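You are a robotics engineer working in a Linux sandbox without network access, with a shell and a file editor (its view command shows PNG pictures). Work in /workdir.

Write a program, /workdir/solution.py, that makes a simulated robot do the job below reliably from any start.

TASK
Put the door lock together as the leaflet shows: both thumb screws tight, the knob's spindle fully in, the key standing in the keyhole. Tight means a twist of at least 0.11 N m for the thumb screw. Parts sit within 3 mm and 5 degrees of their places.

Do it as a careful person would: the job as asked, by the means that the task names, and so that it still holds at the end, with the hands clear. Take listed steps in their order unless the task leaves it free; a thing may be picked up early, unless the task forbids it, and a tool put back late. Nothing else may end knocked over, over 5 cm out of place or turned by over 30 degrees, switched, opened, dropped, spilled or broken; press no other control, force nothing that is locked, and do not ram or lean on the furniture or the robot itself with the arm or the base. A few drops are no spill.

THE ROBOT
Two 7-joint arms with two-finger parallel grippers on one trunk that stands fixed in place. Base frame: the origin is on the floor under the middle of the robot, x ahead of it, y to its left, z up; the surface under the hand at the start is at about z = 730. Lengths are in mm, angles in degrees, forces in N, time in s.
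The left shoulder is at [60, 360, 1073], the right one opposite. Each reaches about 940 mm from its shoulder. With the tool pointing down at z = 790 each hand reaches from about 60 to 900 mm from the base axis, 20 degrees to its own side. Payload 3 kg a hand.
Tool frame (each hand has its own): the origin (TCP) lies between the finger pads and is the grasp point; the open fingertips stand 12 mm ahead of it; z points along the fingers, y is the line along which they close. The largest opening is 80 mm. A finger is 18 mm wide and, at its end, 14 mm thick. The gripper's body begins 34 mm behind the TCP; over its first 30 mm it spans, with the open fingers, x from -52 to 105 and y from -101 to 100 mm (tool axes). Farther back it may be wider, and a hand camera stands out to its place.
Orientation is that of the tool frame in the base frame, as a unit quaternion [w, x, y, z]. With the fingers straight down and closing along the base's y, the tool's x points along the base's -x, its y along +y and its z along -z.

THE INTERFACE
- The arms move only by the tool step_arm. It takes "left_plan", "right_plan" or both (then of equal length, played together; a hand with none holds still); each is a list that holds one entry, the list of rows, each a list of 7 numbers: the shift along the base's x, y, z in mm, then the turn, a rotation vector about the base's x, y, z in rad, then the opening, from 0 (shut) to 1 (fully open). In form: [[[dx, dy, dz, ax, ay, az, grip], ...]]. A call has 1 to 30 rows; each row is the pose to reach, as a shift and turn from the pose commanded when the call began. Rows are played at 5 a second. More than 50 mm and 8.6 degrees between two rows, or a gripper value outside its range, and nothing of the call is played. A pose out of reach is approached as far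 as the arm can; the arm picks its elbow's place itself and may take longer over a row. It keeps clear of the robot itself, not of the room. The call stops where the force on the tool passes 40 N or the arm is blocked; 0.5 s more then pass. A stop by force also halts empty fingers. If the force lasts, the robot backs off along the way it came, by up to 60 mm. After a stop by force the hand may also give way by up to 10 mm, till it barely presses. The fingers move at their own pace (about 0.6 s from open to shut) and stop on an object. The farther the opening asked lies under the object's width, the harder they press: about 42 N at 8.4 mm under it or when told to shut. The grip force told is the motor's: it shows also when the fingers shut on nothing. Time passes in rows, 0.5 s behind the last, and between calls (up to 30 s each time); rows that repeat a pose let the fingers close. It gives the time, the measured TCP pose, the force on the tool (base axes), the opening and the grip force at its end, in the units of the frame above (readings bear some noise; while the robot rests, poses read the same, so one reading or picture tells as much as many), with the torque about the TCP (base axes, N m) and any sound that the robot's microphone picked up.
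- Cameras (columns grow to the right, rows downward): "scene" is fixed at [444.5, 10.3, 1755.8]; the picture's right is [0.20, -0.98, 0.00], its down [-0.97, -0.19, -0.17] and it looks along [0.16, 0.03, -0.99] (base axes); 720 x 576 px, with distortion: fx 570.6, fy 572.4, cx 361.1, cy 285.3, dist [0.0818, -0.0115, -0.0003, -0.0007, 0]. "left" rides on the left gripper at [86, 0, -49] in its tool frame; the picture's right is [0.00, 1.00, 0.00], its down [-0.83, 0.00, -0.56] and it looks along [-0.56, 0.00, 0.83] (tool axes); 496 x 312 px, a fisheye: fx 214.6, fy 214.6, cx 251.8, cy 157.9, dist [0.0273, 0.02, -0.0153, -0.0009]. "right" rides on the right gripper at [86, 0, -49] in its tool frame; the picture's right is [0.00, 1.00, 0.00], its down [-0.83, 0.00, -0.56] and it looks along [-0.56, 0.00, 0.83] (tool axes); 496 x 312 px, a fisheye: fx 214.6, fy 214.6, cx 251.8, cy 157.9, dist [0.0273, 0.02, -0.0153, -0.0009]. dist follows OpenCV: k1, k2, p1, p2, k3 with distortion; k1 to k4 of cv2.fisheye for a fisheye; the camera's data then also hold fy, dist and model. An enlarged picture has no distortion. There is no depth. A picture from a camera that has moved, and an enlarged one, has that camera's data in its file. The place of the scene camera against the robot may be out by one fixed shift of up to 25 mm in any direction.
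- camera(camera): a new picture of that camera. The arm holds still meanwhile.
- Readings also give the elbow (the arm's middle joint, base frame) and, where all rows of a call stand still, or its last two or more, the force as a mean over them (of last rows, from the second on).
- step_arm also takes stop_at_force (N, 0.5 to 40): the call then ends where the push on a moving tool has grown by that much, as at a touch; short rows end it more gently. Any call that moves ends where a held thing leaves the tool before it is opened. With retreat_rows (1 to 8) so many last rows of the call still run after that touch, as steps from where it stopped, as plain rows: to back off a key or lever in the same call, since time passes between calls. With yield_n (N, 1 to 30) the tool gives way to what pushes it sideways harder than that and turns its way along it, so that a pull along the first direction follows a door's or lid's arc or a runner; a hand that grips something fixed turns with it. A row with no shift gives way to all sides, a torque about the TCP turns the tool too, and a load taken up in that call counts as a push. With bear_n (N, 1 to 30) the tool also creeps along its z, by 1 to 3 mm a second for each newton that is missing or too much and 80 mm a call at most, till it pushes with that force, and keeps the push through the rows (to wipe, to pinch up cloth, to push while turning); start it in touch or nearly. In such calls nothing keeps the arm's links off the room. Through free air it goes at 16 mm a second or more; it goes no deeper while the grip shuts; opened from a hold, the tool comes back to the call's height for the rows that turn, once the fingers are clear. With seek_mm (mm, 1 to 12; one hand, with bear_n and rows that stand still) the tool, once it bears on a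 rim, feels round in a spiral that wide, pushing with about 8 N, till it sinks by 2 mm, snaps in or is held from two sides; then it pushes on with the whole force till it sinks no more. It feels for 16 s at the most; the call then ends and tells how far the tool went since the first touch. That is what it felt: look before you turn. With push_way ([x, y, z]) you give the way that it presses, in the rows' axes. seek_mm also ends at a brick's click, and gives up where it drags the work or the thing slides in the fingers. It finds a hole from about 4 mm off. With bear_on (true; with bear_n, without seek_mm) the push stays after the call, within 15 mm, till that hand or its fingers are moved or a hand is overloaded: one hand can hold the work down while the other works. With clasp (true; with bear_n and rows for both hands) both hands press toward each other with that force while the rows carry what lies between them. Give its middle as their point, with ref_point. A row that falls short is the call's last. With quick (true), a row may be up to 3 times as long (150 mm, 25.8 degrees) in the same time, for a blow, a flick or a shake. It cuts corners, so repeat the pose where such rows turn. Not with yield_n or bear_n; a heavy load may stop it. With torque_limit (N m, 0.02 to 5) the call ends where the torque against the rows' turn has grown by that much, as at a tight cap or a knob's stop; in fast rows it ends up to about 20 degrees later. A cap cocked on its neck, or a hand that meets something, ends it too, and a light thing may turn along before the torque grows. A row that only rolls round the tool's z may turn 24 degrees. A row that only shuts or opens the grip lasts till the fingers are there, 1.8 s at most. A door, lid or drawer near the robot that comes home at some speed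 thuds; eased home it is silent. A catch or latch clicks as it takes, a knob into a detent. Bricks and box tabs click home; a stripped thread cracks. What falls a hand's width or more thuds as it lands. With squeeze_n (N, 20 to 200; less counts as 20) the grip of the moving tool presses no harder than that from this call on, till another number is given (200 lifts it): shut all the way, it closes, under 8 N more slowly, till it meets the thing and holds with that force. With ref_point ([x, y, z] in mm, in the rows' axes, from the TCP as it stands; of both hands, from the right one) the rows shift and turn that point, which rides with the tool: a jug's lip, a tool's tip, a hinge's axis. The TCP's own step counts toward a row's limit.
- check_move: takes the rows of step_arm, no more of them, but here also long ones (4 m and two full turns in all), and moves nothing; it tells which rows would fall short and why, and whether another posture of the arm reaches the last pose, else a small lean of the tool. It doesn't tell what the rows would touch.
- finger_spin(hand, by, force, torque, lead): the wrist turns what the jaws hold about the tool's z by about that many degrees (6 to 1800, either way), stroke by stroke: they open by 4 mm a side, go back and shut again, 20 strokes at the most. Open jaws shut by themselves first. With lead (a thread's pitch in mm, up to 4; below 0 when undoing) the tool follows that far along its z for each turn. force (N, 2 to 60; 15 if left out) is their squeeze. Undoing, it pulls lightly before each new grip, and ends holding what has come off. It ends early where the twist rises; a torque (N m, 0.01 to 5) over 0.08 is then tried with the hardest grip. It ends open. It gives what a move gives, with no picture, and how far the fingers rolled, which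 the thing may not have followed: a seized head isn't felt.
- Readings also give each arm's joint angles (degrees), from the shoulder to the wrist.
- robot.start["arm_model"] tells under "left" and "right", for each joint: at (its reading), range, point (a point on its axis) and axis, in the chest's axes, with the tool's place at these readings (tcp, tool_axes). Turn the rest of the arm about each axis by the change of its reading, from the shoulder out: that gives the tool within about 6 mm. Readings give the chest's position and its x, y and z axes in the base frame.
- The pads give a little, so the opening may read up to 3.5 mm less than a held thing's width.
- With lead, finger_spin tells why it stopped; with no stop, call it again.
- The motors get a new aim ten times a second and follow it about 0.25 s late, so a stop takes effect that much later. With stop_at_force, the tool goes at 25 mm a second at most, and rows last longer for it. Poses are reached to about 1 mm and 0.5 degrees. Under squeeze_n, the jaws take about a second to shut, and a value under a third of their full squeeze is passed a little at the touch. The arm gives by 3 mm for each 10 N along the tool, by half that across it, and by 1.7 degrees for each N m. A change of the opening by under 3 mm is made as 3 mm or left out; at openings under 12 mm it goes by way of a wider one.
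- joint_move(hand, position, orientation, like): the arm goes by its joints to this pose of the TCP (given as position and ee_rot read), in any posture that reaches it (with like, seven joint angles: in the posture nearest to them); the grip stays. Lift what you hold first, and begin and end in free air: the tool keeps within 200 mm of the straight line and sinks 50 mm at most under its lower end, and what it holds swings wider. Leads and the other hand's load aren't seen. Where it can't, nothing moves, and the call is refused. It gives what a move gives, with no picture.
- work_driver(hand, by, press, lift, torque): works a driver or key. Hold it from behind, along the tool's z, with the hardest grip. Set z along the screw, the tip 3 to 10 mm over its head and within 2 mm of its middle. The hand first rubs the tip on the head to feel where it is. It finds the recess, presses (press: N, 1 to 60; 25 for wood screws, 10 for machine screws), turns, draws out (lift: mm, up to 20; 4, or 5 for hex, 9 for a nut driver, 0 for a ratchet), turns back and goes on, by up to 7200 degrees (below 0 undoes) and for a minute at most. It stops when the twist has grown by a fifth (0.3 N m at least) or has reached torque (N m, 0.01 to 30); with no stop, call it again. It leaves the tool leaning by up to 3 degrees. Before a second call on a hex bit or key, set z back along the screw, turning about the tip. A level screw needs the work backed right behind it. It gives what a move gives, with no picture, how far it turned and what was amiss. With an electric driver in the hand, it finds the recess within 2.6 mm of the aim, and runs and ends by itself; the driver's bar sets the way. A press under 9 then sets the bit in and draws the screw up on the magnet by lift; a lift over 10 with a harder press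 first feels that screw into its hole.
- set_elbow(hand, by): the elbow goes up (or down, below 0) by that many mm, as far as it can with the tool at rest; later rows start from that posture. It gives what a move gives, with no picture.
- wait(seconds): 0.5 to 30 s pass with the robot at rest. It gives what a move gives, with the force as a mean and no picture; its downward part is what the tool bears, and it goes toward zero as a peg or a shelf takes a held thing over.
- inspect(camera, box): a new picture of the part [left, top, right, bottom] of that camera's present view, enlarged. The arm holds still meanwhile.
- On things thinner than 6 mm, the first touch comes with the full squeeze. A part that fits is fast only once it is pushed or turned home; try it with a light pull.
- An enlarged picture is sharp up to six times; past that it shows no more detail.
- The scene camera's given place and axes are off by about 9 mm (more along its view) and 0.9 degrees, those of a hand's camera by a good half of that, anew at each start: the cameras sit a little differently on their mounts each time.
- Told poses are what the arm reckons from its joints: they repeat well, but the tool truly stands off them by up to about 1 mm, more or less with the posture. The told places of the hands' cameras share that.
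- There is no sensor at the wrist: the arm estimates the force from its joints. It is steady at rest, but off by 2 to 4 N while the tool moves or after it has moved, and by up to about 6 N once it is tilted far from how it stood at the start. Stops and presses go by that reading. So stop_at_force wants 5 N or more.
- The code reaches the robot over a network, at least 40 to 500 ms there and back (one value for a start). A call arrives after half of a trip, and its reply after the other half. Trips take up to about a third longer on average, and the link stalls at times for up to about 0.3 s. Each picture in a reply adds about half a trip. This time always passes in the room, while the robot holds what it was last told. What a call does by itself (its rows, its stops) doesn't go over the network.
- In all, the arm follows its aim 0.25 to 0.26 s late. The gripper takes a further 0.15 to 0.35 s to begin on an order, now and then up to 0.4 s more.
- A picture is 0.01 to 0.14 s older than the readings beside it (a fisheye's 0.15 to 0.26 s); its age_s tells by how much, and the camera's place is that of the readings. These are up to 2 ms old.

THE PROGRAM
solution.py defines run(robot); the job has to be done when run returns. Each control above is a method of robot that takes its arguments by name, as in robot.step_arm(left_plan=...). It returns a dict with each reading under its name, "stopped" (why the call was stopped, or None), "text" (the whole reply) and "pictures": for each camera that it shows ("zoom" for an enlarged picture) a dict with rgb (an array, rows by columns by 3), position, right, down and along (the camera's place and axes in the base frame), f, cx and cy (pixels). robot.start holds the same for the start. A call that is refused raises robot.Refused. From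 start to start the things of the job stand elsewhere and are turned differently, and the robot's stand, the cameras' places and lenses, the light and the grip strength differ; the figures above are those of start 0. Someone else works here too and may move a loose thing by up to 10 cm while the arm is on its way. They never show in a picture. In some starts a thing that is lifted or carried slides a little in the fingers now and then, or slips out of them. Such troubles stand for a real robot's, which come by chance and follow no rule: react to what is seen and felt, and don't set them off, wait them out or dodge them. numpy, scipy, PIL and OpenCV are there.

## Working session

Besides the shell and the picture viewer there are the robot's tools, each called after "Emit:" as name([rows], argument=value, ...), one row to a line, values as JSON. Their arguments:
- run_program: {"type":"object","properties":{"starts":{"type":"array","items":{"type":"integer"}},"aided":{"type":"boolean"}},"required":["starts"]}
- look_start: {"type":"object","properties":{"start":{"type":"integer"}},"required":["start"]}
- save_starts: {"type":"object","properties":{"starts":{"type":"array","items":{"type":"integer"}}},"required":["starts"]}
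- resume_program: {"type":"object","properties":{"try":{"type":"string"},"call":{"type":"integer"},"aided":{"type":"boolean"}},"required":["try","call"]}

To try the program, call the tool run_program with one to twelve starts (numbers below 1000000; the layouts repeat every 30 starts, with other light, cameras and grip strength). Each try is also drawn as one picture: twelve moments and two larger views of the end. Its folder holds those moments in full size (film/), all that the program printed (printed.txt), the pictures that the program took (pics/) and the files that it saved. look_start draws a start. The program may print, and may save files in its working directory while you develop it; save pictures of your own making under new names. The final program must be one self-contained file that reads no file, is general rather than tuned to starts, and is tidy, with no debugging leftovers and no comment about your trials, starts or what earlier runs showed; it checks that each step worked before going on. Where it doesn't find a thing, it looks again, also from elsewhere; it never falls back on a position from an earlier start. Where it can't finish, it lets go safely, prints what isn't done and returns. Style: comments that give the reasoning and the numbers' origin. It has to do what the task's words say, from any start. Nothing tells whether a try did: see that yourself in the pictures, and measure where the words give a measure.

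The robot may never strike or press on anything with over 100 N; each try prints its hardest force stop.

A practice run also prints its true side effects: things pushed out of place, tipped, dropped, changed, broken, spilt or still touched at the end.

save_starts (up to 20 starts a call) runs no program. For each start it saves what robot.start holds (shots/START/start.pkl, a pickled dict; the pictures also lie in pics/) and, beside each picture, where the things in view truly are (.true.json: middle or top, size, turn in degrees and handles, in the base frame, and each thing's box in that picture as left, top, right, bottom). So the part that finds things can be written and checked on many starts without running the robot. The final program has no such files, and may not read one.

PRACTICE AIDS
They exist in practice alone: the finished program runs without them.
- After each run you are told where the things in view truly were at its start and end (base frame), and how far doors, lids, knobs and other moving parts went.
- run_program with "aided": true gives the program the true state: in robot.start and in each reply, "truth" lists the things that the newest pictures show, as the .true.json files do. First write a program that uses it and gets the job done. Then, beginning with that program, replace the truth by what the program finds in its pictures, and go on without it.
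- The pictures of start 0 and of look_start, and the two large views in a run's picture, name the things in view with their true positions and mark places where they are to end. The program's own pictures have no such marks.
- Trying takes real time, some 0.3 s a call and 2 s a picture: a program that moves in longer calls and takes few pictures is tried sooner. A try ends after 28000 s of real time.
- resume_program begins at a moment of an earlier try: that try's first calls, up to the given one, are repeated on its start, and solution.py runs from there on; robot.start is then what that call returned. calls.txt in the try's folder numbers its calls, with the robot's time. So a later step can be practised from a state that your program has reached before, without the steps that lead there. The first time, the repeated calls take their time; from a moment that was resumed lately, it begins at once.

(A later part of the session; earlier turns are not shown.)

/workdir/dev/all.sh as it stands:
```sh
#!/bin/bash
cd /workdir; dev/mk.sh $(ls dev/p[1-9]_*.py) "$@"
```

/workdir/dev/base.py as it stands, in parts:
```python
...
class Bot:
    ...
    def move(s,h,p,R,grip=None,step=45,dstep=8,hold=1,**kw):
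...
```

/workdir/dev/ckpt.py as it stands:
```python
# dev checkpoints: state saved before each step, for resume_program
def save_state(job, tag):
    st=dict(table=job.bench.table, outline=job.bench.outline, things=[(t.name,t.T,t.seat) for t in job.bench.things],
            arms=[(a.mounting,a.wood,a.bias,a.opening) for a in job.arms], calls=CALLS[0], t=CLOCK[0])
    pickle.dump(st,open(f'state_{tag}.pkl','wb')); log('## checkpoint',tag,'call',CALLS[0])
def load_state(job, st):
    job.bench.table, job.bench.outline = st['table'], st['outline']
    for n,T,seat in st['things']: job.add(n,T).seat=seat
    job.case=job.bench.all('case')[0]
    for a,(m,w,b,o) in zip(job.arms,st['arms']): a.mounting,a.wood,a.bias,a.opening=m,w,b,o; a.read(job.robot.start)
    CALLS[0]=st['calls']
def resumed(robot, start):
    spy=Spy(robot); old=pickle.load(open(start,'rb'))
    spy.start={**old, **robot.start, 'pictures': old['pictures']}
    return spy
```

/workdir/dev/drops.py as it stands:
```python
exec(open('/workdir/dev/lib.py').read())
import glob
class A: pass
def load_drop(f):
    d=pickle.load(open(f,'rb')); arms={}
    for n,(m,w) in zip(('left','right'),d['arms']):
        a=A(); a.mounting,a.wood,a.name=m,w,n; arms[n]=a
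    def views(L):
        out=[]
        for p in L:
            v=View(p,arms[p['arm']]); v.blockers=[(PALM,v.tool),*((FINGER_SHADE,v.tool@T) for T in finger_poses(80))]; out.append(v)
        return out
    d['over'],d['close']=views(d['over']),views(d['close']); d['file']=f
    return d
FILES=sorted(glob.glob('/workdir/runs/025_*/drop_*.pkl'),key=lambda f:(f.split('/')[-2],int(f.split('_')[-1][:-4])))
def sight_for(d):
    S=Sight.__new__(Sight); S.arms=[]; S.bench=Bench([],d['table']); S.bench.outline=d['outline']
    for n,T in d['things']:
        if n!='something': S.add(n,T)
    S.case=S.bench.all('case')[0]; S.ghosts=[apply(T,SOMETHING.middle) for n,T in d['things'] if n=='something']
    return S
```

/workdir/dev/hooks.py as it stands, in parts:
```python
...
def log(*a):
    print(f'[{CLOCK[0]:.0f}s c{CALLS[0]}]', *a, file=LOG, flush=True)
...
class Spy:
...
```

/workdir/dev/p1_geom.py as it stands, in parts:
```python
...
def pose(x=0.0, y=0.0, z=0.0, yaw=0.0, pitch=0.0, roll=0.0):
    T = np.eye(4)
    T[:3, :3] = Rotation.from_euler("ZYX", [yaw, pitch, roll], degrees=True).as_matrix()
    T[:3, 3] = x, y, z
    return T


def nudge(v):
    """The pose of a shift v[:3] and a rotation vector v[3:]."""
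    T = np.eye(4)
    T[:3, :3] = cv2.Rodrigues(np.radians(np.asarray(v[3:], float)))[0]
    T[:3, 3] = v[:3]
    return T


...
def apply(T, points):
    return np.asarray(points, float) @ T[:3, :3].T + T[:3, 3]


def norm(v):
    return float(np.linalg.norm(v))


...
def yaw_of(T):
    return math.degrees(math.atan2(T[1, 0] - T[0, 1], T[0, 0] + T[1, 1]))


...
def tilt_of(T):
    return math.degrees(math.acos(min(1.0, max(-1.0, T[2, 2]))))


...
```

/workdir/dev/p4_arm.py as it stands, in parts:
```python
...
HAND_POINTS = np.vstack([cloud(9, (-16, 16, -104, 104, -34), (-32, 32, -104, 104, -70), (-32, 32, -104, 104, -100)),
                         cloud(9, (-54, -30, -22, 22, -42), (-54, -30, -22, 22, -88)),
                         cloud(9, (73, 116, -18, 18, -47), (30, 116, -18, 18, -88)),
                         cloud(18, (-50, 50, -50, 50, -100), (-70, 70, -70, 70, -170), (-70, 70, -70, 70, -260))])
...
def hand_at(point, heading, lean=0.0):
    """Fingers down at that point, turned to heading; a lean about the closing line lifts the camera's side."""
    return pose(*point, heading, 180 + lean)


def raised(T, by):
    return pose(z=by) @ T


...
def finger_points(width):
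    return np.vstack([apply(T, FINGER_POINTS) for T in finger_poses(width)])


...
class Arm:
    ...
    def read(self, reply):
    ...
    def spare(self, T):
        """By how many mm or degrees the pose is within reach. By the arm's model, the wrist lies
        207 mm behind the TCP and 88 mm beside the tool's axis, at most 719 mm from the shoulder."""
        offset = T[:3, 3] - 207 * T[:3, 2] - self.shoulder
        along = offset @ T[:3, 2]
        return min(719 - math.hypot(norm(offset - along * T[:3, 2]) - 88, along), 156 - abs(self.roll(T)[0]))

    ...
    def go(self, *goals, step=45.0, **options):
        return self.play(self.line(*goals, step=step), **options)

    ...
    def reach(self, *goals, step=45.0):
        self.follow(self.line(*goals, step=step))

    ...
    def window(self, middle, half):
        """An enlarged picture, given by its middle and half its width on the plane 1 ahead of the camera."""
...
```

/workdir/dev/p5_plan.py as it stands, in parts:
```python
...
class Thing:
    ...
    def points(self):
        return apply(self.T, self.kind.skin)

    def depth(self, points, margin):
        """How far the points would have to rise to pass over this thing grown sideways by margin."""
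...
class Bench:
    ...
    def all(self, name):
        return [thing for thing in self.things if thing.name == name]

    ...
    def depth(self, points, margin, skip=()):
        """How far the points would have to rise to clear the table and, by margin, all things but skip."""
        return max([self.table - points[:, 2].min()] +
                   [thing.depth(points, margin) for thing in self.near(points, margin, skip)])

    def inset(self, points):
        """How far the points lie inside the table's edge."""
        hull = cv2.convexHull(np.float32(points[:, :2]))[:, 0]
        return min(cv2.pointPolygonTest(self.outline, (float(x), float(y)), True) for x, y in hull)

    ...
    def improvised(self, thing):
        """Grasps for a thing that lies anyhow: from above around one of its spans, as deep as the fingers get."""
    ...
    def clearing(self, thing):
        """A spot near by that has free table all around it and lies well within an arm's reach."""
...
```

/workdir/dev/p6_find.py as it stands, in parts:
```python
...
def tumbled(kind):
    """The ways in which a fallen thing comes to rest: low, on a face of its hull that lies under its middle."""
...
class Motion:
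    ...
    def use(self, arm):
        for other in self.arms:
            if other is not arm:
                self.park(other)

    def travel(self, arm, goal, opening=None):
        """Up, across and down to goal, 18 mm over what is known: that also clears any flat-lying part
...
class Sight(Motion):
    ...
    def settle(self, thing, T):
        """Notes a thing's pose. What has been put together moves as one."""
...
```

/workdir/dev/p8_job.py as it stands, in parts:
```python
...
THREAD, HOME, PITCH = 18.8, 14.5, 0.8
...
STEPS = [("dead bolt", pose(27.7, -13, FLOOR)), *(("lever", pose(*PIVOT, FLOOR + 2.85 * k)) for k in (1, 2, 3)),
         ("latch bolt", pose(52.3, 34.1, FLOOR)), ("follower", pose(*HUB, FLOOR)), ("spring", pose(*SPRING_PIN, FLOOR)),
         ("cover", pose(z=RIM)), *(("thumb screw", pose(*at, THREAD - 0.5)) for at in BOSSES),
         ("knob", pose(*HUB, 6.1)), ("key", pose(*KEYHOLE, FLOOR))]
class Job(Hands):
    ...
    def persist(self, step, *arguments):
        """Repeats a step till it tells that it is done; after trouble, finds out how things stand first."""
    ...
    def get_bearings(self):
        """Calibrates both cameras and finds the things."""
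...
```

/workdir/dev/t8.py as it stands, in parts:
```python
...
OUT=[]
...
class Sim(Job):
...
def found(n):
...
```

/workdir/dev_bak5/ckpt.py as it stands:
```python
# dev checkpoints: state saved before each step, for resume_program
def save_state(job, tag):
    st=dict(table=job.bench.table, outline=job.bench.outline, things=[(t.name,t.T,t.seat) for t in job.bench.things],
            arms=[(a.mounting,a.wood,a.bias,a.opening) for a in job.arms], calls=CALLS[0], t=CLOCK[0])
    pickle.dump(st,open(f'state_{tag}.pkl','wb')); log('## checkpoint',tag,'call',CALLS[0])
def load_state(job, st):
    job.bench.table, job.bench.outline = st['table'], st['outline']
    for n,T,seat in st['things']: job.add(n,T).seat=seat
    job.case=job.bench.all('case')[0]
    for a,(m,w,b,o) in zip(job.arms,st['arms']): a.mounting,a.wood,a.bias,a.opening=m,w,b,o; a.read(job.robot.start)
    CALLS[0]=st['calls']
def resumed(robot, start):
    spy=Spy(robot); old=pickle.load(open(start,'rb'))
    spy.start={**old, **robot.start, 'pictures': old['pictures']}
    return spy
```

```bash
cd /workdir && cat > dev/t10.py <<'E'
__name__='x'; exec(open('/workdir/dev/t8.py').read())
def fall(thing,T):
    # quasi-static: lower the middle by small rolls
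    P=thing.shape.points[ConvexHull(thing.shape.points).vertices]-thing.kind.skin.mean(0); up=T[2,:3].copy(); R=T.copy(); rng=np.random.default_rng(0)
    for it in range(400):
        c=up+rng.normal(0,0.02,(30,3)); c/=np.linalg.norm(c,axis=1,keepdims=True); h=-(P@c.T).min(0)
        if h.min()<-(P@up).min(): up=c[h.argmin()]
    w=T[:3,:3]@up; Q=nudge(np.r_[0,0,0,Rotation.align_vectors([[0,0,1]],[w])[0].as_rotvec(degrees=True)]); m=apply(T,thing.shape.middle)
    N=pose(*m)@Q@pose(*-m)@T; return raised(N,730-apply(N,thing.shape.points)[:,2].min())
class Sim2(Sim):
    def take(s,thing,move):
        Sim.take(s,thing,move); OUT[-1]=f"[t{tilt_of(thing.T):.0f} {move.arm.name[0].upper()}{move.cost:.0f} lean{180-tilt_of(move.arm.T):.0f}>{180-tilt_of(move.goal@move.grasp.T):.0f} d{move.drop}"
    def set_down(s,move):
        t=move.arm.load; s.settle(t,fall(t,move.goal) if tilt_of(move.goal)>1 else move.goal); OUT[-1]+=f' rel{tilt_of(move.goal):.0f}]'; move.arm.load=None
rng=np.random.default_rng(int(sys.argv[1])); want=sys.argv[3:] 
for n in rng.permutation(30)[:int(sys.argv[2])]:
    S=found(n); S.persist(S.make_room)
    for k,(name,seat) in enumerate(STEPS):
        loose=[t for t in S.bench.all(name) if t.seat is None]; thing=loose[0]
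        if name!='cover' and (not want or name.split()[0] in want) and not (name=='lever' and len(loose)>1) and not (name=='thumb screw' and len(loose)>1):
            rests=list(tumbled(thing.kind))[:4]; rest=rests[rng.integers(len(rests))]
            for _ in range(200):
                c=thing.middle+rng.uniform(0,1)*(S.case.middle-thing.middle)+rng.normal(0,25,3)
                T=pose(*c[:2],730,rng.uniform(0,360))@pose(*-apply(rest,thing.shape.middle)[:2])@rest; p=apply(raised(T,1),thing.kind.skin)
                if S.bench.depth(p*[1,1,0]+[0,0,731],1,[thing])<0 and S.bench.inset(p)>0: break
            thing.T=T; S.__class__=Sim2; OUT.clear(); t0=time.time()
            try: S.persist(S.install,name,seat)
            except Stuck as e: OUT.append(f'STUCK {e} t{tilt_of(thing.T):.0f}')
            print(n,name,' '.join(OUT[:4]+OUT[4:][-1:]),f'{time.time()-t0:.0f}s',flush=True); S.__class__=Sim
        thing.seat=seat if name!='thumb screw' else pose(*seat[:2,3],HOME); thing.T=S.case.T@thing.seat
E
(OMP_NUM_THREADS=1 timeout 560 python3 dev/t10.py 0 4 > /tmp/o0 2>&1 & OMP_NUM_THREADS=1 timeout 560 python3 dev/t10.py 1 4 > /tmp/o1 2>&1; wait); cat /tmp/o0 /tmp/o1 | sort -k2,2 -s | cut -c1-220
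```

```text
2 dead bolt [t179 L10 lean27>84 d0.5 rel68] [t0 L4 lean0>0 d0 0s
11 dead bolt [t179 R5 lean15>83 d0.5 rel109] [t179 R10 lean27>84 d0.5 rel68] [t0 R2 lean0>0 d0 2s
26 dead bolt [t179 L10 lean27>84 d0.5 rel68] [t0 L2 lean0>0 d0 1s
21 dead bolt [t179 L10 lean27>84 d0.5 rel68] [t0 R2 lean0>0 d0 1s
21 dead bolt [t179 L10 lean30>60 d0.5 rel89] [t179 L5 lean15>84 d0.5 rel80] [t0 L4 lean0>0 d0 1s
16 dead bolt [t179 L13 lean27>39 d2.5 rel115] [t179 L13 lean27>84 d0.5 rel68] [t0 L2 lean0>0 d0 1s
7 dead bolt [t179 L10 lean30>60 d0.5 rel89] [t179 L10 lean30>60 d0.5 rel89] [t179 L10 lean30>60 d0.5 rel89] [t179 L10 lean30>60 d0.5 rel89] STUCK it does not come right t179 5s
1 dead bolt [t179 L14 lean27>84 d0.5 rel68] [t0 L2 lean0>0 d0 1s
2 follower [t90 R10 lean0>54 d0.5 rel36] [t0 L2 lean0>0 d0 1s
11 follower [t90 R10 lean0>54 d0.5 rel36] [t0 L2 lean0>0 d0 1s
26 follower [t90 L11 lean27>54 d0.5 rel9] [t0 L2 lean0>0 d0 1s
21 follower [t90 L10 lean0>54 d0.5 rel36] [t0 L2 lean0>0 d0 1s
21 follower STUCK no hand can bring the follower to its place t90 1s
16 follower [t90 L11 lean27>54 d0.5 rel9] [t0 L2 lean0>0 d0 2s
7 follower [t90 L11 lean0>54 d0.5 rel36] [t0 L2 lean0>0 d0 1s
1 follower [t90 L11 lean0>30 d2.5 rel60] [t90 L11 lean27>54 d0.5 rel9] [t0 L2 lean0>0 d0 2s
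2 key [t89 L14 lean15>15 d2.5 rel83] [t89 R6 lean0>15 d2.5 rel98] [t89 R6 lean0>15 d2.5 rel98] [t89 R6 lean0>15 d2.5 rel98] STUCK it does not come right t89 6s
11 key [t89 R12 lean15>15 d2.5 rel83] [t89 L6 lean0>15 d2.5 rel98] [t89 L6 lean0>15 d2.5 rel98] [t89 L6 lean0>15 d2.5 rel98] STUCK it does not come right t89 6s
26 key [t89 R9 lean15>15 d2.5 rel83] [t89 R6 lean0>15 d2.5 rel98] [t89 R6 lean0>15 d2.5 rel98] [t89 R6 lean0>15 d2.5 rel98] STUCK it does not come right t89 5s
21 key STUCK no hand can bring the key to its place t89 0s
21 key STUCK no hand can bring the key to its place t89 0s
16 key [t89 R6 lean0>15 d2.5 rel98] [t89 R6 lean0>15 d2.5 rel98] [t89 R6 lean0>15 d2.5 rel98] [t89 R6 lean0>15 d2.5 rel98] STUCK it does not come right t89 5s
7 key [t89 L9 lean15>27 d2.5 rel98] [t89 L6 lean0>15 d2.5 rel98] [t89 L6 lean0>15 d2.5 rel98] [t89 L6 lean0>15 d2.5 rel98] STUCK it does not come right t89 7s
1 key [t80 L5 lean15>65 d0 0s
2 knob [t180 L17 lean27>63 d0.5 rel90] [t72 R4 lean0>72 d0 2s
11 knob [t107 R8 lean27>80 d0 0s
26 knob [t137 R7 lean27>84 d0.5 rel26] [t71 R6 lean30>41 d0 1s
21 knob [t71 R4 lean0>71 d0 0s
21 knob [t107 R10 lean15>39 d0.5 rel53] [t71 R6 lean30>41 d0 1s
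16 knob [t71 R6 lean15>56 d0 0s
7 knob [t71 L4 lean0>71 d0 0s
1 knob [t180 L9 lean27>63 d2.5 rel90] [t72 L4 lean0>72 d0 2s
2 latch bolt [t177 L6 lean27>84 d0.5 rel66] [t0 L4 lean0>0 d0 1s
11 latch bolt [t177 L6 lean27>84 d0.5 rel66] [t0 L4 lean0>0 d0 1s
26 latch bolt [t177 L7 lean27>84 d0.5 rel66] [t0 L4 lean0>0 d0 1s
21 latch bolt [t177 L7 lean27>84 d0.5 rel66] [t0 R4 lean0>0 d0 1s
21 latch bolt [t90 L6 lean15>66 d2.5 rel38] [t0 L4 lean0>0 d0 1s
16 latch bolt [t90 L6 lean15>66 d2.5 rel38] [t0 L4 lean0>0 d0 1s
7 latch bolt [t177 L7 lean27>84 d0.5 rel72] [t0 L4 lean0>0 d0 1s
1 latch bolt [t177 L8 lean27>84 d0.5 rel66] [t0 L4 lean0>0 d0 1s
2 lever [t180 L6 lean0>84 d2.5 rel96] [t180 L6 lean0>84 d2.5 rel96] [t180 L6 lean0>84 d2.5 rel96] [t180 L6 lean0>84 d2.5 rel96] STUCK it does not come right t180 4s
11 lever STUCK no hand can bring the lever to its place t180 2s
26 lever [t180 L12 lean0>84 d2.5 rel96] [t180 L6 lean0>84 d2.5 rel96] [t180 L6 lean0>84 d2.5 rel96] [t180 L6 lean0>84 d2.5 rel96] STUCK it does not come right t180 5s
21 lever [t180 L8 lean0>57 d2.5 rel123] [t180 L6 lean0>84 d2.5 rel96] [t180 L6 lean0>84 d2.5 rel96] [t180 L6 lean0>84 d2.5 rel96] STUCK it does not come right t180 4s
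21 lever [t180 R8 lean0>84 d2.5 rel96] [t180 L6 lean0>84 d2.5 rel96] [t180 L6 lean0>84 d2.5 rel96] [t180 L6 lean0>84 d2.5 rel96] STUCK it does not come right t180 4s
16 lever [t180 L7 lean0>84 d0.5 rel96] [t180 R6 lean0>84 d2.5 rel96] [t180 R6 lean0>84 d2.5 rel96] [t180 R6 lean0>84 d2.5 rel96] STUCK it does not come right t180 5s
7 lever STUCK no hand can bring the lever to its place t180 2s
1 lever STUCK no hand can bring the lever to its place t180 0s
2 spring [t90 R10 lean0>55 d2.5 rel38] [t27 L4 lean27>0 d4 2s
11 spring [t90 R10 lean0>55 d2.5 rel38] [t27 L4 lean27>0 d4 2s
26 spring STUCK no hand can bring the spring to its place t155 1s
21 spring STUCK no hand can bring the spring to its place t155 1s
21 spring [t97 R14 lean0>38 d2.5 rel65] [t97 R12 lean42>32 d2.5 rel27] [t4 R4 lean4>0 d4 4s
16 spring [t97 R9 lean15>55 d2.5 rel30] [t4 L4 lean4>0 d4 2s
7 spring [t90 L14 lean27>51 d2.5 rel12] [t4 L4 lean4>0 d4 3s
1 spring [t97 L14 lean27>51 d2.5 rel19] [t4 L4 lean4>0 d4 2s
2 thumb screw [t180 L10 lean0>51 d2.5 rel129] [t90 L6 lean15>14 d2.5 rel63] [t60 L7 lean27>33 d0 4s
11 thumb screw [t180 L10 lean15>51 d2.5 rel114] [t90 L11 lean27>63 d0 4s
26 thumb screw STUCK no hand can bring the thumb screw to its place t60 0s
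21 thumb screw [t90 R6 lean0>27 d2.5 rel63] [t60 R4 lean0>60 d0 2s
21 thumb screw [t60 R5 lean15>45 d0 1s
16 thumb screw STUCK no hand can bring the thumb screw to its place t60 0s
7 thumb screw [t180 R10 lean15>51 d2.5 rel114] [t90 L6 lean15>14 d2.5 rel63] [t60 L5 lean15>45 d0 4s
1 thumb screw STUCK no hand can bring the thumb screw to its place t60 0s
```

```bash
cd /workdir && cat > /tmp/a.py <<'E'
__name__='x'; exec(open('/workdir/dev/t8.py').read())
for n in (2,11,26,16,7):
    S=found(n); S.persist(S.make_room); B=S.bench
    for name,seat in STEPS[:-1]:
        thing=[t for t in B.all(name) if t.seat is None][0]; thing.seat=seat if name!='thumb screw' else pose(*seat[:2,3],HOME); thing.T=S.case.T@thing.seat
    key=B.all('key')[0]; goal=S.case.T@STEPS[-1][1]; print(n,S.case.T[:2,3],round(yaw_of(S.case.T)))
    for rest in list(tumbled(key.kind))[:2]:
        key.T=pose(*B.clearing(key),730)@rest; G=B.improvised(key)
        if n==2: print([(round(180-tilt_of(key.T@g.T)),round(180-tilt_of(g.T)),round(g.cost,1)) for g in G])
        for g in G:
            T=goal@g.T
            if tilt_of(T)>100: print('  up',rest[2,:3].round(),'lean',round(180-tilt_of(T)),'camup',T[2,0]>0,'z',round(g.T[2,3]),'spare',[round(a.spare(T)) for a in S.arms],'fing',round(B.depth(apply(T,finger_points(8)),1,[key])),'body',round(B.depth(apply(T,HAND_POINTS),5,[key])),[t.name for t in B.things if t is not key and t.depth(apply(T,HAND_POINTS),5)>-2]) if T[2,0]>0 and g.T[2,3]>30 else 0
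E
OMP_NUM_THREADS=1 python3 /tmp/a.py | cut -c1-900 | head -70
```

```text
2 [660.  15.] 90
[(0, 89, np.float64(5.3)), (0, 89, 4.0), (0, 89, 4.0), (15, 104, np.float64(7.4)), (15, 104, np.float64(8.8)), (15, 104, np.float64(5.4)), (15, 104, np.float64(5.4)), (30, 119, np.float64(10.2)), (30, 119, np.float64(9.5)), (30, 119, np.float64(9.5)), (30, 119, np.float64(9.5)), (30, 119, np.float64(10.8)), (42, 131, np.float64(10.8)), (42, 131, np.float64(10.8)), (42, 131, np.float64(11.4)), (42, 131, np.float64(11.4)), (42, 131, np.float64(10.8)), (15, 74, np.float64(5.4)), (15, 74, np.float64(6.1)), (15, 74, np.float64(6.1)), (15, 74, np.float64(8.1)), (15, 74, np.float64(10.1)), (27, 62, np.float64(9.4)), (27, 62, np.float64(9.4)), (27, 62, np.float64(9.4)), (27, 62, np.float64(9.4)), (0, 89, 4.0), (0, 89, 4.0), (0, 89, np.float64(5.3)), (15, 74, np.float64(10.1)), (15, 74, np.float64(8.1)), (15, 74, np.float64(6.1)), (15, 74, np.float64(6.1)), (15, 74, np.float64(5.4)), (30, 59, np.
  up [-1.  0.  0.] lean 74 camup True z 35 spare [-36, -22] fing 39 body 79 ['case', 'cover', 'screw holder', 'thumb screw', 'knob']
  up [-1.  0.  0.] lean 74 camup True z 31 spare [-37, -22] fing 43 body 83 ['case', 'cover', 'screw holder', 'thumb screw', 'knob']
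  up [-1.  0.  0.] lean 62 camup True z 36 spare [-15, -22] fing 34 body 61 ['case', 'cover', 'screw holder', 'thumb screw', 'knob']
  up [-1.  0.  0.] lean 62 camup True z 32 spare [-16, -22] fing 38 body 65 ['case', 'cover', 'screw holder', 'thumb screw', 'knob']
[(0, 89, np.float64(5.3)), (0, 89, 4.0), (0, 89, 4.0), (15, 104, np.float64(7.4)), (15, 104, np.float64(8.8)), (15, 104, np.float64(5.4)), (15, 104, np.float64(5.4)), (15, 104, np.float64(8.1)), (30, 119, np.float64(10.2)), (30, 119, np.float64(9.5)), (30, 119, np.float64(9.5)), (30, 119, np.float64(9.5)), (30, 119, np.float64(10.8)), (42, 131, np.float64(10.8)), (42, 131, np.float64(10.8)), (42, 131, np.float64(11.4)), (42, 131, np.float64(11.4)), (42, 131, np.float64(10.8)), (15, 74, np.float64(5.4)), (15, 74, np.float64(6.1)), (15, 74, np.float64(6.1)), (15, 74, np.float64(7.4)), (15, 74, np.float64(10.1)), (27, 62, np.float64(9.4)), (27, 62, np.float64(9.4)), (27, 62, np.float64(9.4)), (27, 62, np.float64(9.4)), (0, 89, 4.0), (0, 89, 4.0), (0, 89, np.float64(5.3)), (15, 74, np.float64(10.1)), (15, 74, np.float64(7.4)), (15, 74, np.float64(6.1)), (15, 74, np.float64(6.1)), (15, 74, np
  up [1. 0. 0.] lean 74 camup True z 35 spare [-19, -68] fing -2 body 37 ['case', 'cover', 'thumb screw', 'dead bolt']
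  up [1. 0. 0.] lean 74 camup True z 31 spare [-19, -69] fing 2 body 41 ['case', 'cover', 'thumb screw', 'dead bolt']
  up [1. 0. 0.] lean 62 camup True z 36 spare [-19, -46] fing -1 body 16 ['case', 'cover', 'thumb screw', 'dead bolt']
  up [1. 0. 0.] lean 62 camup True z 32 spare [-19, -47] fing 3 body 20 ['case', 'cover', 'thumb screw', 'dead bolt']
11 [648.  75.] 120
  up [-1.  0.  0.] lean 74 camup True z 35 spare [-70, 2] fing 39 body 80 ['case', 'cover', 'screw holder', 'thumb screw', 'knob']
  up [-1.  0.  0.] lean 74 camup True z 31 spare [-71, 2] fing 43 body 84 ['case', 'cover', 'screw holder', 'thumb screw', 'knob']
  up [-1.  0.  0.] lean 62 camup True z 36 spare [-41, 2] fing 34 body 61 ['case', 'cover', 'thumb screw', 'knob']
  up [-1.  0.  0.] lean 62 camup True z 32 spare [-41, 2] fing 38 body 65 ['case', 'cover', 'screw holder', 'thumb screw', 'knob']
  up [1. 0. 0.] lean 74 camup True z 35 spare [-3, -4] fing -2 body 37 ['case', 'cover', 'thumb screw', 'dead bolt']
  up [1. 0. 0.] lean 74 camup True z 31 spare [-3, -5] fing 2 body 41 ['case', 'cover', 'thumb screw', 'dead bolt']
  up [1. 0. 0.] lean 62 camup True z 36 spare [-3, 10] fing -1 body 16 ['case', 'cover', 'thumb screw', 'dead bolt']
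  up [1. 0. 0.] lean 62 camup True z 32 spare [-3, 9] fing 3 body 20 ['case', 'cover', 'thumb screw', 'dead bolt']
26 [672.  45.] -90
  up [-1.  0.  0.] lean 74 camup True z 35 spare [5, -122] fing 39 body 79 ['case', 'cover', 'thumb screw', 'knob']
  up [-1.  0.  0.] lean 74 camup True z 31 spare [6, -123] fing 43 body 83 ['case', 'cover', 'thumb screw', 'knob']
  up [-1.  0.  0.] lean 62 camup True z 36 spare [6, -92] fing 34 body 61 ['case', 'cover', 'thumb screw', 'knob']
  up [-1.  0.  0.] lean 62 camup True z 32 spare [6, -93] fing 38 body 65 ['case', 'cover', 'thumb screw', 'knob']
  up [1. 0. 0.] lean 74 camup True z 35 spare [-72, 0] fing -2 body 37 ['case', 'cover', 'screw holder', 'thumb screw', 'dead bolt']
  up [1. 0. 0.] lean 74 camup True z 31 spare [-73, 0] fing 2 body 41 ['case', 'cover', 'screw holder', 'thumb screw', 'dead bolt']
  up [1. 0. 0.] lean 62 camup True z 36 spare [-42, 0] fing -1 body 16 ['case', 'cover', 'thumb screw', 'dead bolt']
  up [1. 0. 0.] lean 62 camup True z 32 spare [-43, 0] fing 3 body 20 ['case', 'cover', 'screw holder', 'thumb screw', 'dead bolt']
16 [660.  60.] -120
  up [-1.  0.  0.] lean 74 camup True z 35 spare [35, -189] fing 39 body 80 ['case', 'cover', 'thumb screw', 'knob']
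  up [-1.  0.  0.] lean 74 camup True z 31 spare [34, -190] fing 43 body 84 ['case', 'cover', 'thumb screw', 'lever holder', 'knob']
  up [-1.  0.  0.] lean 62 camup True z 36 spare [38, -152] fing 35 body 62 ['case', 'cover', 'thumb screw', 'knob']
  up [-1.  0.  0.] lean 62 camup True z 32 spare [38, -153] fing 39 body 66 ['case', 'cover', 'thumb screw', 'knob']
  up [1. 0. 0.] lean 74 camup True z 35 spare [55, -15] fing -2 body 37 ['case', 'cover', 'screw holder', 'thumb screw', 'dead bolt']
  up [1. 0. 0.] lean 74 camup True z 31 spare [54, -15] fing 2 body 41 ['case', 'cover', 'screw holder', 'thumb screw', 'dead bolt']
  up [1. 0. 0.] lean 62 camup True z 36 spare [76, -15] fing -1 body 16 ['case', 'cover', 'screw holder', 'thumb screw', 'dead bolt']
  up [1. 0. 0.] lean 62 camup True z 32 spare [75, -15] fing 3 body 20 ['case', 'cover', 'screw holder', 'thumb screw', 'dead bolt']
7 [649.09  -0.89] 87
  up [-1.  0.  0.] lean 74 camup True z 35 spare [-29, -23] fing 39 body 80 ['case', 'cover', 'screw holder', 'thumb screw', 'knob']
  up [-1.  0.  0.] lean 74 camup True z 31 spare [-30, -23] fing 43 body 84 ['case', 'cover', 'screw holder', 'thumb screw', 'knob']
  up [-1.  0.  0.] lean 62 camup True z 36 spare [-8, -23] fing 35 body 61 ['case', 'cover', 'thumb screw', 'knob']
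  up [-1.  0.  0.] lean 62 camup True z 32 spare [-9, -23] fing 39 body 65 ['case', 'cover', 'thumb screw', 'knob']
  up [1. 0. 0.] lean 74 camup True z 35 spare [-17, -61] fing -2 body 37 ['case', 'cover', 'thumb screw', 'dead bolt']
  up [1. 0. 0.] lean 74 camup True z 31 spare [-17, -62] fing 2 body 41 ['case', 'cover', 'thumb screw', 'dead bolt']
  up [1. 0. 0.] lean 62 camup True z 36 spare [-17, -38] fing -1 body 16 ['case', 'cover', 'thumb screw', 'dead bolt']
  up [1. 0. 0.] lean 62 camup True z 32 spare [-17, -39] fing 3 body 20 ['case', 'cover', 'thumb screw', 'dead bolt']
```

```bash
cd /workdir
cat > dev/e13.py <<'E'
def run(robot):
    job=Job(Spy(robot)); B=job.bench; job.get_bearings(); log('table',B.table)
    for arm in job.arms:
        job.use(arm); ghost=Thing('follower',pose(650,arm.side*150,730)); c=B.clearing(ghost)
        for lean in (0,-27,30):
            for hd in range(0,360,30):
                T=hand_at((*c,760),hd,lean); T=raised(T,B.table-apply(T,finger_points(24))[:,2].min())
                if arm.spare(T)>20 and max(t.depth(apply(raised(T,-3),np.r_[HAND_POINTS,finger_points(30)]),8) for t in B.things)<-3: break
            else: continue
            job.travel(arm,raised(T,20),24); arm.reach(raised(T,4)); out=[]
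            for h in (2,0,-1.5,-3):
                arm.go(raised(T,h),step=2); v=arm.window(np.zeros(2),0.3)
                out.append((h,round(apply(v.tool,finger_points(24))[:,2].min()-B.table,2),round(arm.force[2],1)))
                if arm.force[2]>9: break
            log('TOUCH',arm.name,lean,hd,[tuple(map(float,o)) for o in out]); arm.go(raised(T,30))
E
dev/all.sh dev/hooks.py dev/ckpt.py dev/e13.py
```

```text
(no output)
```

Emit:
run_program(starts=[62,65,68], aided=true)

```text
start 62: the program ran to its end; ended at 254 s after 148 calls; force stops 0; side effects: none; picture: runs/026_start62/film.png
truly, at the start (base frame, mm): lock case middle [660.0, 32.0, 742.0], turned -12.0 degrees; dead bolt middle [643.0, 430.0, 737.0], turned -90.0 degrees; latch bolt middle [692.0, 204.0, 737.0], turned -122.0 degrees; square-holed follower middle [602.0, 140.0, 739.0], turned 75.0 degrees; latch spring middle [811.0, -49.0, 737.0], turned -132.0 degrees; lock lever middle [806.0, 282.0, 751.0], turned 13.0 degrees; lock lever middle [818.0, 228.0, 751.0], turned 13.0 degrees; lock lever middle [830.0, 175.0, 751.0], turned 13.0 degrees; lock cover middle [792.0, -194.0, 755.0], turned -100.0 degrees; door knob middle [574.0, -149.0, 767.0], turned 9.0 degrees; iron key middle [660.0, -207.0, 774.0], turned -97.0 degrees; thumb screw middle [670.0, -117.0, 767.0], turned -97.0 degrees; thumb screw middle [665.0, -162.0, 767.0], turned -97.0 degrees; screw holder middle [662.0, -192.0, 748.0], turned -97.0 degrees; cover holder middle [814.0, -209.0, 739.0], turned -106.0 degrees; lever holder middle [821.0, 229.0, 740.0], turned -77.0 degrees
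truly, at the end (base frame, mm): lock case middle [660.0, 32.0, 742.0], turned -12.0 degrees; dead bolt middle [643.0, 430.0, 737.0], turned -90.0 degrees; latch bolt middle [692.0, 204.0, 737.0], turned -122.0 degrees; square-holed follower middle [602.0, 140.0, 739.0], turned 75.0 degrees; latch spring middle [811.0, -49.0, 737.0], turned -132.0 degrees; lock lever middle [806.0, 282.0, 751.0], turned 13.0 degrees; lock lever middle [818.0, 228.0, 751.0], turned 13.0 degrees; lock lever middle [830.0, 175.0, 751.0], turned 13.0 degrees; lock cover middle [792.0, -194.0, 755.0], turned -100.0 degrees; door knob middle [574.0, -149.0, 767.0], turned 9.0 degrees; iron key middle [660.0, -207.0, 774.0], turned -97.0 degrees; thumb screw middle [670.0, -117.0, 767.0], turned -97.0 degrees; thumb screw middle [665.0, -162.0, 767.0], turned -97.0 degrees; screw holder middle [662.0, -192.0, 748.0], turned -97.0 degrees; cover holder middle [814.0, -209.0, 739.0], turned -106.0 degrees

start 65: the program ran to its end; ended at 219 s after 107 calls; force stops 0; side effects: none; picture: runs/026_start65/film.png
truly, at the start (base frame, mm): lock case middle [668.0, -136.0, 742.0], turned 179.0 degrees; dead bolt middle [595.0, 76.0, 737.0], turned 85.0 degrees; latch bolt middle [672.0, 182.0, 737.0], turned -94.0 degrees; square-holed follower middle [795.0, 49.0, 739.0], turned -39.0 degrees; latch spring middle [560.0, -259.0, 737.0], turned -172.0 degrees; lock lever middle [772.0, 271.0, 751.0], turned 19.0 degrees; lock lever middle [789.0, 219.0, 751.0], turned 19.0 degrees; lock lever middle [807.0, 167.0, 751.0], turned 19.0 degrees; lock cover middle [771.0, -363.0, 750.0], turned -61.0 degrees; door knob middle [574.0, -389.0, 767.0], turned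 -175.0 degrees; iron key middle [639.0, -340.0, 774.0], turned -90.0 degrees; thumb screw middle [639.0, -250.0, 767.0], turned -90.0 degrees; thumb screw middle [639.0, -295.0, 767.0], turned -90.0 degrees; screw holder middle [639.0, -325.0, 748.0], turned -90.0 degrees; lever holder middle [793.0, 220.0, 740.0], turned -71.0 degrees; lock leaflet middle [983.0, 71.0, 863.0], turned -91.0 degrees
truly, at the end (base frame, mm): lock case middle [668.0, -136.0, 742.0], turned 179.0 degrees; dead bolt middle [595.0, 76.0, 737.0], turned 85.0 degrees; latch bolt middle [672.0, 182.0, 737.0], turned -94.0 degrees; square-holed follower middle [795.0, 49.0, 739.0], turned -39.0 degrees; latch spring middle [560.0, -259.0, 737.0], turned -172.0 degrees; lock lever middle [772.0, 271.0, 751.0], turned 19.0 degrees; lock lever middle [789.0, 219.0, 751.0], turned 19.0 degrees; lock lever middle [807.0, 167.0, 751.0], turned 19.0 degrees; lock cover middle [771.0, -363.0, 750.0], turned -61.0 degrees; door knob middle [574.0, -389.0, 767.0], turned -175.0 degrees; iron key middle [639.0, -340.0, 774.0], turned -90.0 degrees; thumb screw middle [639.0, -250.0, 767.0], turned -90.0 degrees; thumb screw middle [639.0, -295.0, 767.0], turned -90.0 degrees; screw holder middle [639.0, -325.0, 748.0], turned -90.0 degrees

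start 68: the program ran to its end; ended at 211 s after 134 calls; force stops 0; side effects: none; picture: runs/026_start68/film.png
truly, at the start (base frame, mm): lock case middle [786.0, 15.0, 742.0], turned 104.0 degrees; dead bolt middle [594.0, 252.0, 737.0], turned -169.0 degrees; latch bolt middle [620.0, 62.0, 737.0], turned 150.0 degrees; square-holed follower middle [685.0, 156.0, 739.0], turned 37.0 degrees; latch spring middle [860.0, -191.0, 737.0], turned -69.0 degrees; lock lever middle [781.0, 282.0, 751.0], turned -8.0 degrees; lock lever middle [773.0, 228.0, 751.0], turned -8.0 degrees; lock lever middle [765.0, 173.0, 751.0], turned -8.0 degrees; lock cover middle [772.0, -311.0, 737.0], turned 167.0 degrees; door knob middle [575.0, -382.0, 767.0], turned -87.0 degrees; iron key middle [627.0, -233.0, 774.0], turned -82.0 degrees; thumb screw middle [614.0, -144.0, 767.0], turned -82.0 degrees; thumb screw middle [621.0, -188.0, 767.0], turned -82.0 degrees; screw holder middle [625.0, -218.0, 748.0], turned -82.0 degrees; lever holder middle [777.0, 227.0, 740.0], turned -98.0 degrees; cover holder middle [770.0, -170.0, 739.0], turned -90.0 degrees
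truly, at the end (base frame, mm): lock case middle [786.0, 15.0, 742.0], turned 104.0 degrees; dead bolt middle [594.0, 252.0, 737.0], turned -169.0 degrees; latch bolt middle [620.0, 62.0, 737.0], turned 150.0 degrees; square-holed follower middle [685.0, 156.0, 739.0], turned 37.0 degrees; latch spring middle [860.0, -191.0, 737.0], turned -69.0 degrees; lock lever middle [781.0, 282.0, 751.0], turned -8.0 degrees; lock lever middle [773.0, 228.0, 751.0], turned -8.0 degrees; lock lever middle [765.0, 173.0, 751.0], turned -8.0 degrees; lock cover middle [772.0, -311.0, 737.0], turned 167.0 degrees; door knob middle [575.0, -382.0, 767.0], turned -87.0 degrees; iron key middle [627.0, -233.0, 774.0], turned -82.0 degrees; thumb screw middle [614.0, -144.0, 767.0], turned -82.0 degrees; thumb screw middle [621.0, -188.0, 767.0], turned -82.0 degrees; screw holder middle [625.0, -218.0, 748.0], turned -82.0 degrees; cover holder middle [770.0, -170.0, 739.0], turned -90.0 degrees
```

```bash
cd /workdir && grep -h -E 'TOUCH|table|calibrated' runs/026_*/log.txt | cut -c1-200
```

```text
[78s c45] calibrated right [-0.88 -0.82 -1.19 -0.28  0.3   0.06] [660.38  32.56 729.22] -11.77411406337127
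[100s c53] calibrated left [ 0.6   2.07 -0.23  0.05 -0.17 -0.16] [662.27  32.71 730.51] -11.673696128285316
[169s c82] table 729.8640560238275
[187s c93] TOUCH left 0 0 [(2.0, 1.89, 0.0), (0.0, 1.6, 1.1), (-1.5, 1.54, 8.8), (-3.0, 1.56, 20.6)]
[198s c102] TOUCH left -27 0 [(2.0, 1.63, 1.0), (0.0, 1.44, 5.6), (-1.5, 1.25, 13.1)]
[211s c113] TOUCH left 30 0 [(2.0, 2.4, -2.2), (0.0, 1.34, 0.0), (-1.5, 1.35, 8.4), (-3.0, 1.3, 22.3)]
[228s c125] TOUCH right 0 0 [(2.0, 1.77, -0.8), (0.0, -0.15, 0.5), (-1.5, -0.26, 2.9), (-3.0, -0.24, 10.8)]
[240s c136] TOUCH right -27 0 [(2.0, 2.92, 0.5), (0.0, -0.17, 1.0), (-1.5, -0.34, 5.7), (-3.0, -0.37, 10.2)]
[252s c147] TOUCH right 30 0 [(2.0, 1.82, -1.1), (0.0, -0.28, 0.0), (-1.5, -0.55, 1.8), (-3.0, -0.3, 8.6)]
[84s c45] calibrated right [-0.84  4.82  1.94 -0.25 -0.22  0.06] [ 668.5  -136.29  728.81] 179.359295899406
[107s c53] calibrated left [ 4.19 -3.79  5.97 -0.34 -0.13 -0.44] [ 668.98 -136.86  729.46] 178.73151452522816
[170s c74] table 729.1360958639159
[188s c85] TOUCH left 0 0 [(2.0, 2.16, -0.8), (0.0, 1.17, 1.3), (-1.5, 1.19, 6.4), (-3.0, 1.18, 15.6)]
[202s c96] TOUCH left -27 0 [(2.0, 1.95, 0.9), (0.0, 0.95, 3.3), (-1.5, 0.98, 7.9), (-3.0, 0.67, 17.6)]
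[214s c105] TOUCH left 30 0 [(2.0, 1.24, 0.9), (0.0, 0.97, 3.1), (-1.5, 1.05, 9.5)]
[70s c45] calibrated right [ 1.23 -2.77  3.37  0.29 -0.04 -0.18] [786.44  15.25 729.62] 104.26434249434516
[90s c53] calibrated left [10.09  1.34  0.68  0.04  0.59 -0.2 ] [786.4   15.28 729.77] 104.13651530082267
[136s c72] table 729.6974616269321
[151s c81] TOUCH left 0 0 [(2.0, 1.94, 1.7), (0.0, 0.81, 4.0), (-1.5, 0.74, 9.4)]
[160s c90] TOUCH left -27 0 [(2.0, 2.71, 0.5), (0.0, 0.93, 4.7), (-1.5, 0.9, 10.0)]
[170s c99] TOUCH left 30 0 [(2.0, 2.23, 2.6), (0.0, 0.73, 4.9), (-1.5, 0.68, 14.6)]
[185s c111] TOUCH right 0 0 [(2.0, 2.6, 1.5), (0.0, 0.35, 4.0), (-1.5, 0.37, 7.0), (-3.0, 0.54, 13.6)]
[197s c122] TOUCH right -27 30 [(2.0, 1.96, 1.4), (0.0, 0.21, 3.1), (-1.5, 0.29, 7.4), (-3.0, 0.08, 13.6)]
[210s c133] TOUCH right 30 0 [(2.0, 2.13, 2.0), (0.0, 0.3, 2.5), (-1.5, 0.08, 7.1), (-3.0, 0.15, 14.6)]
```

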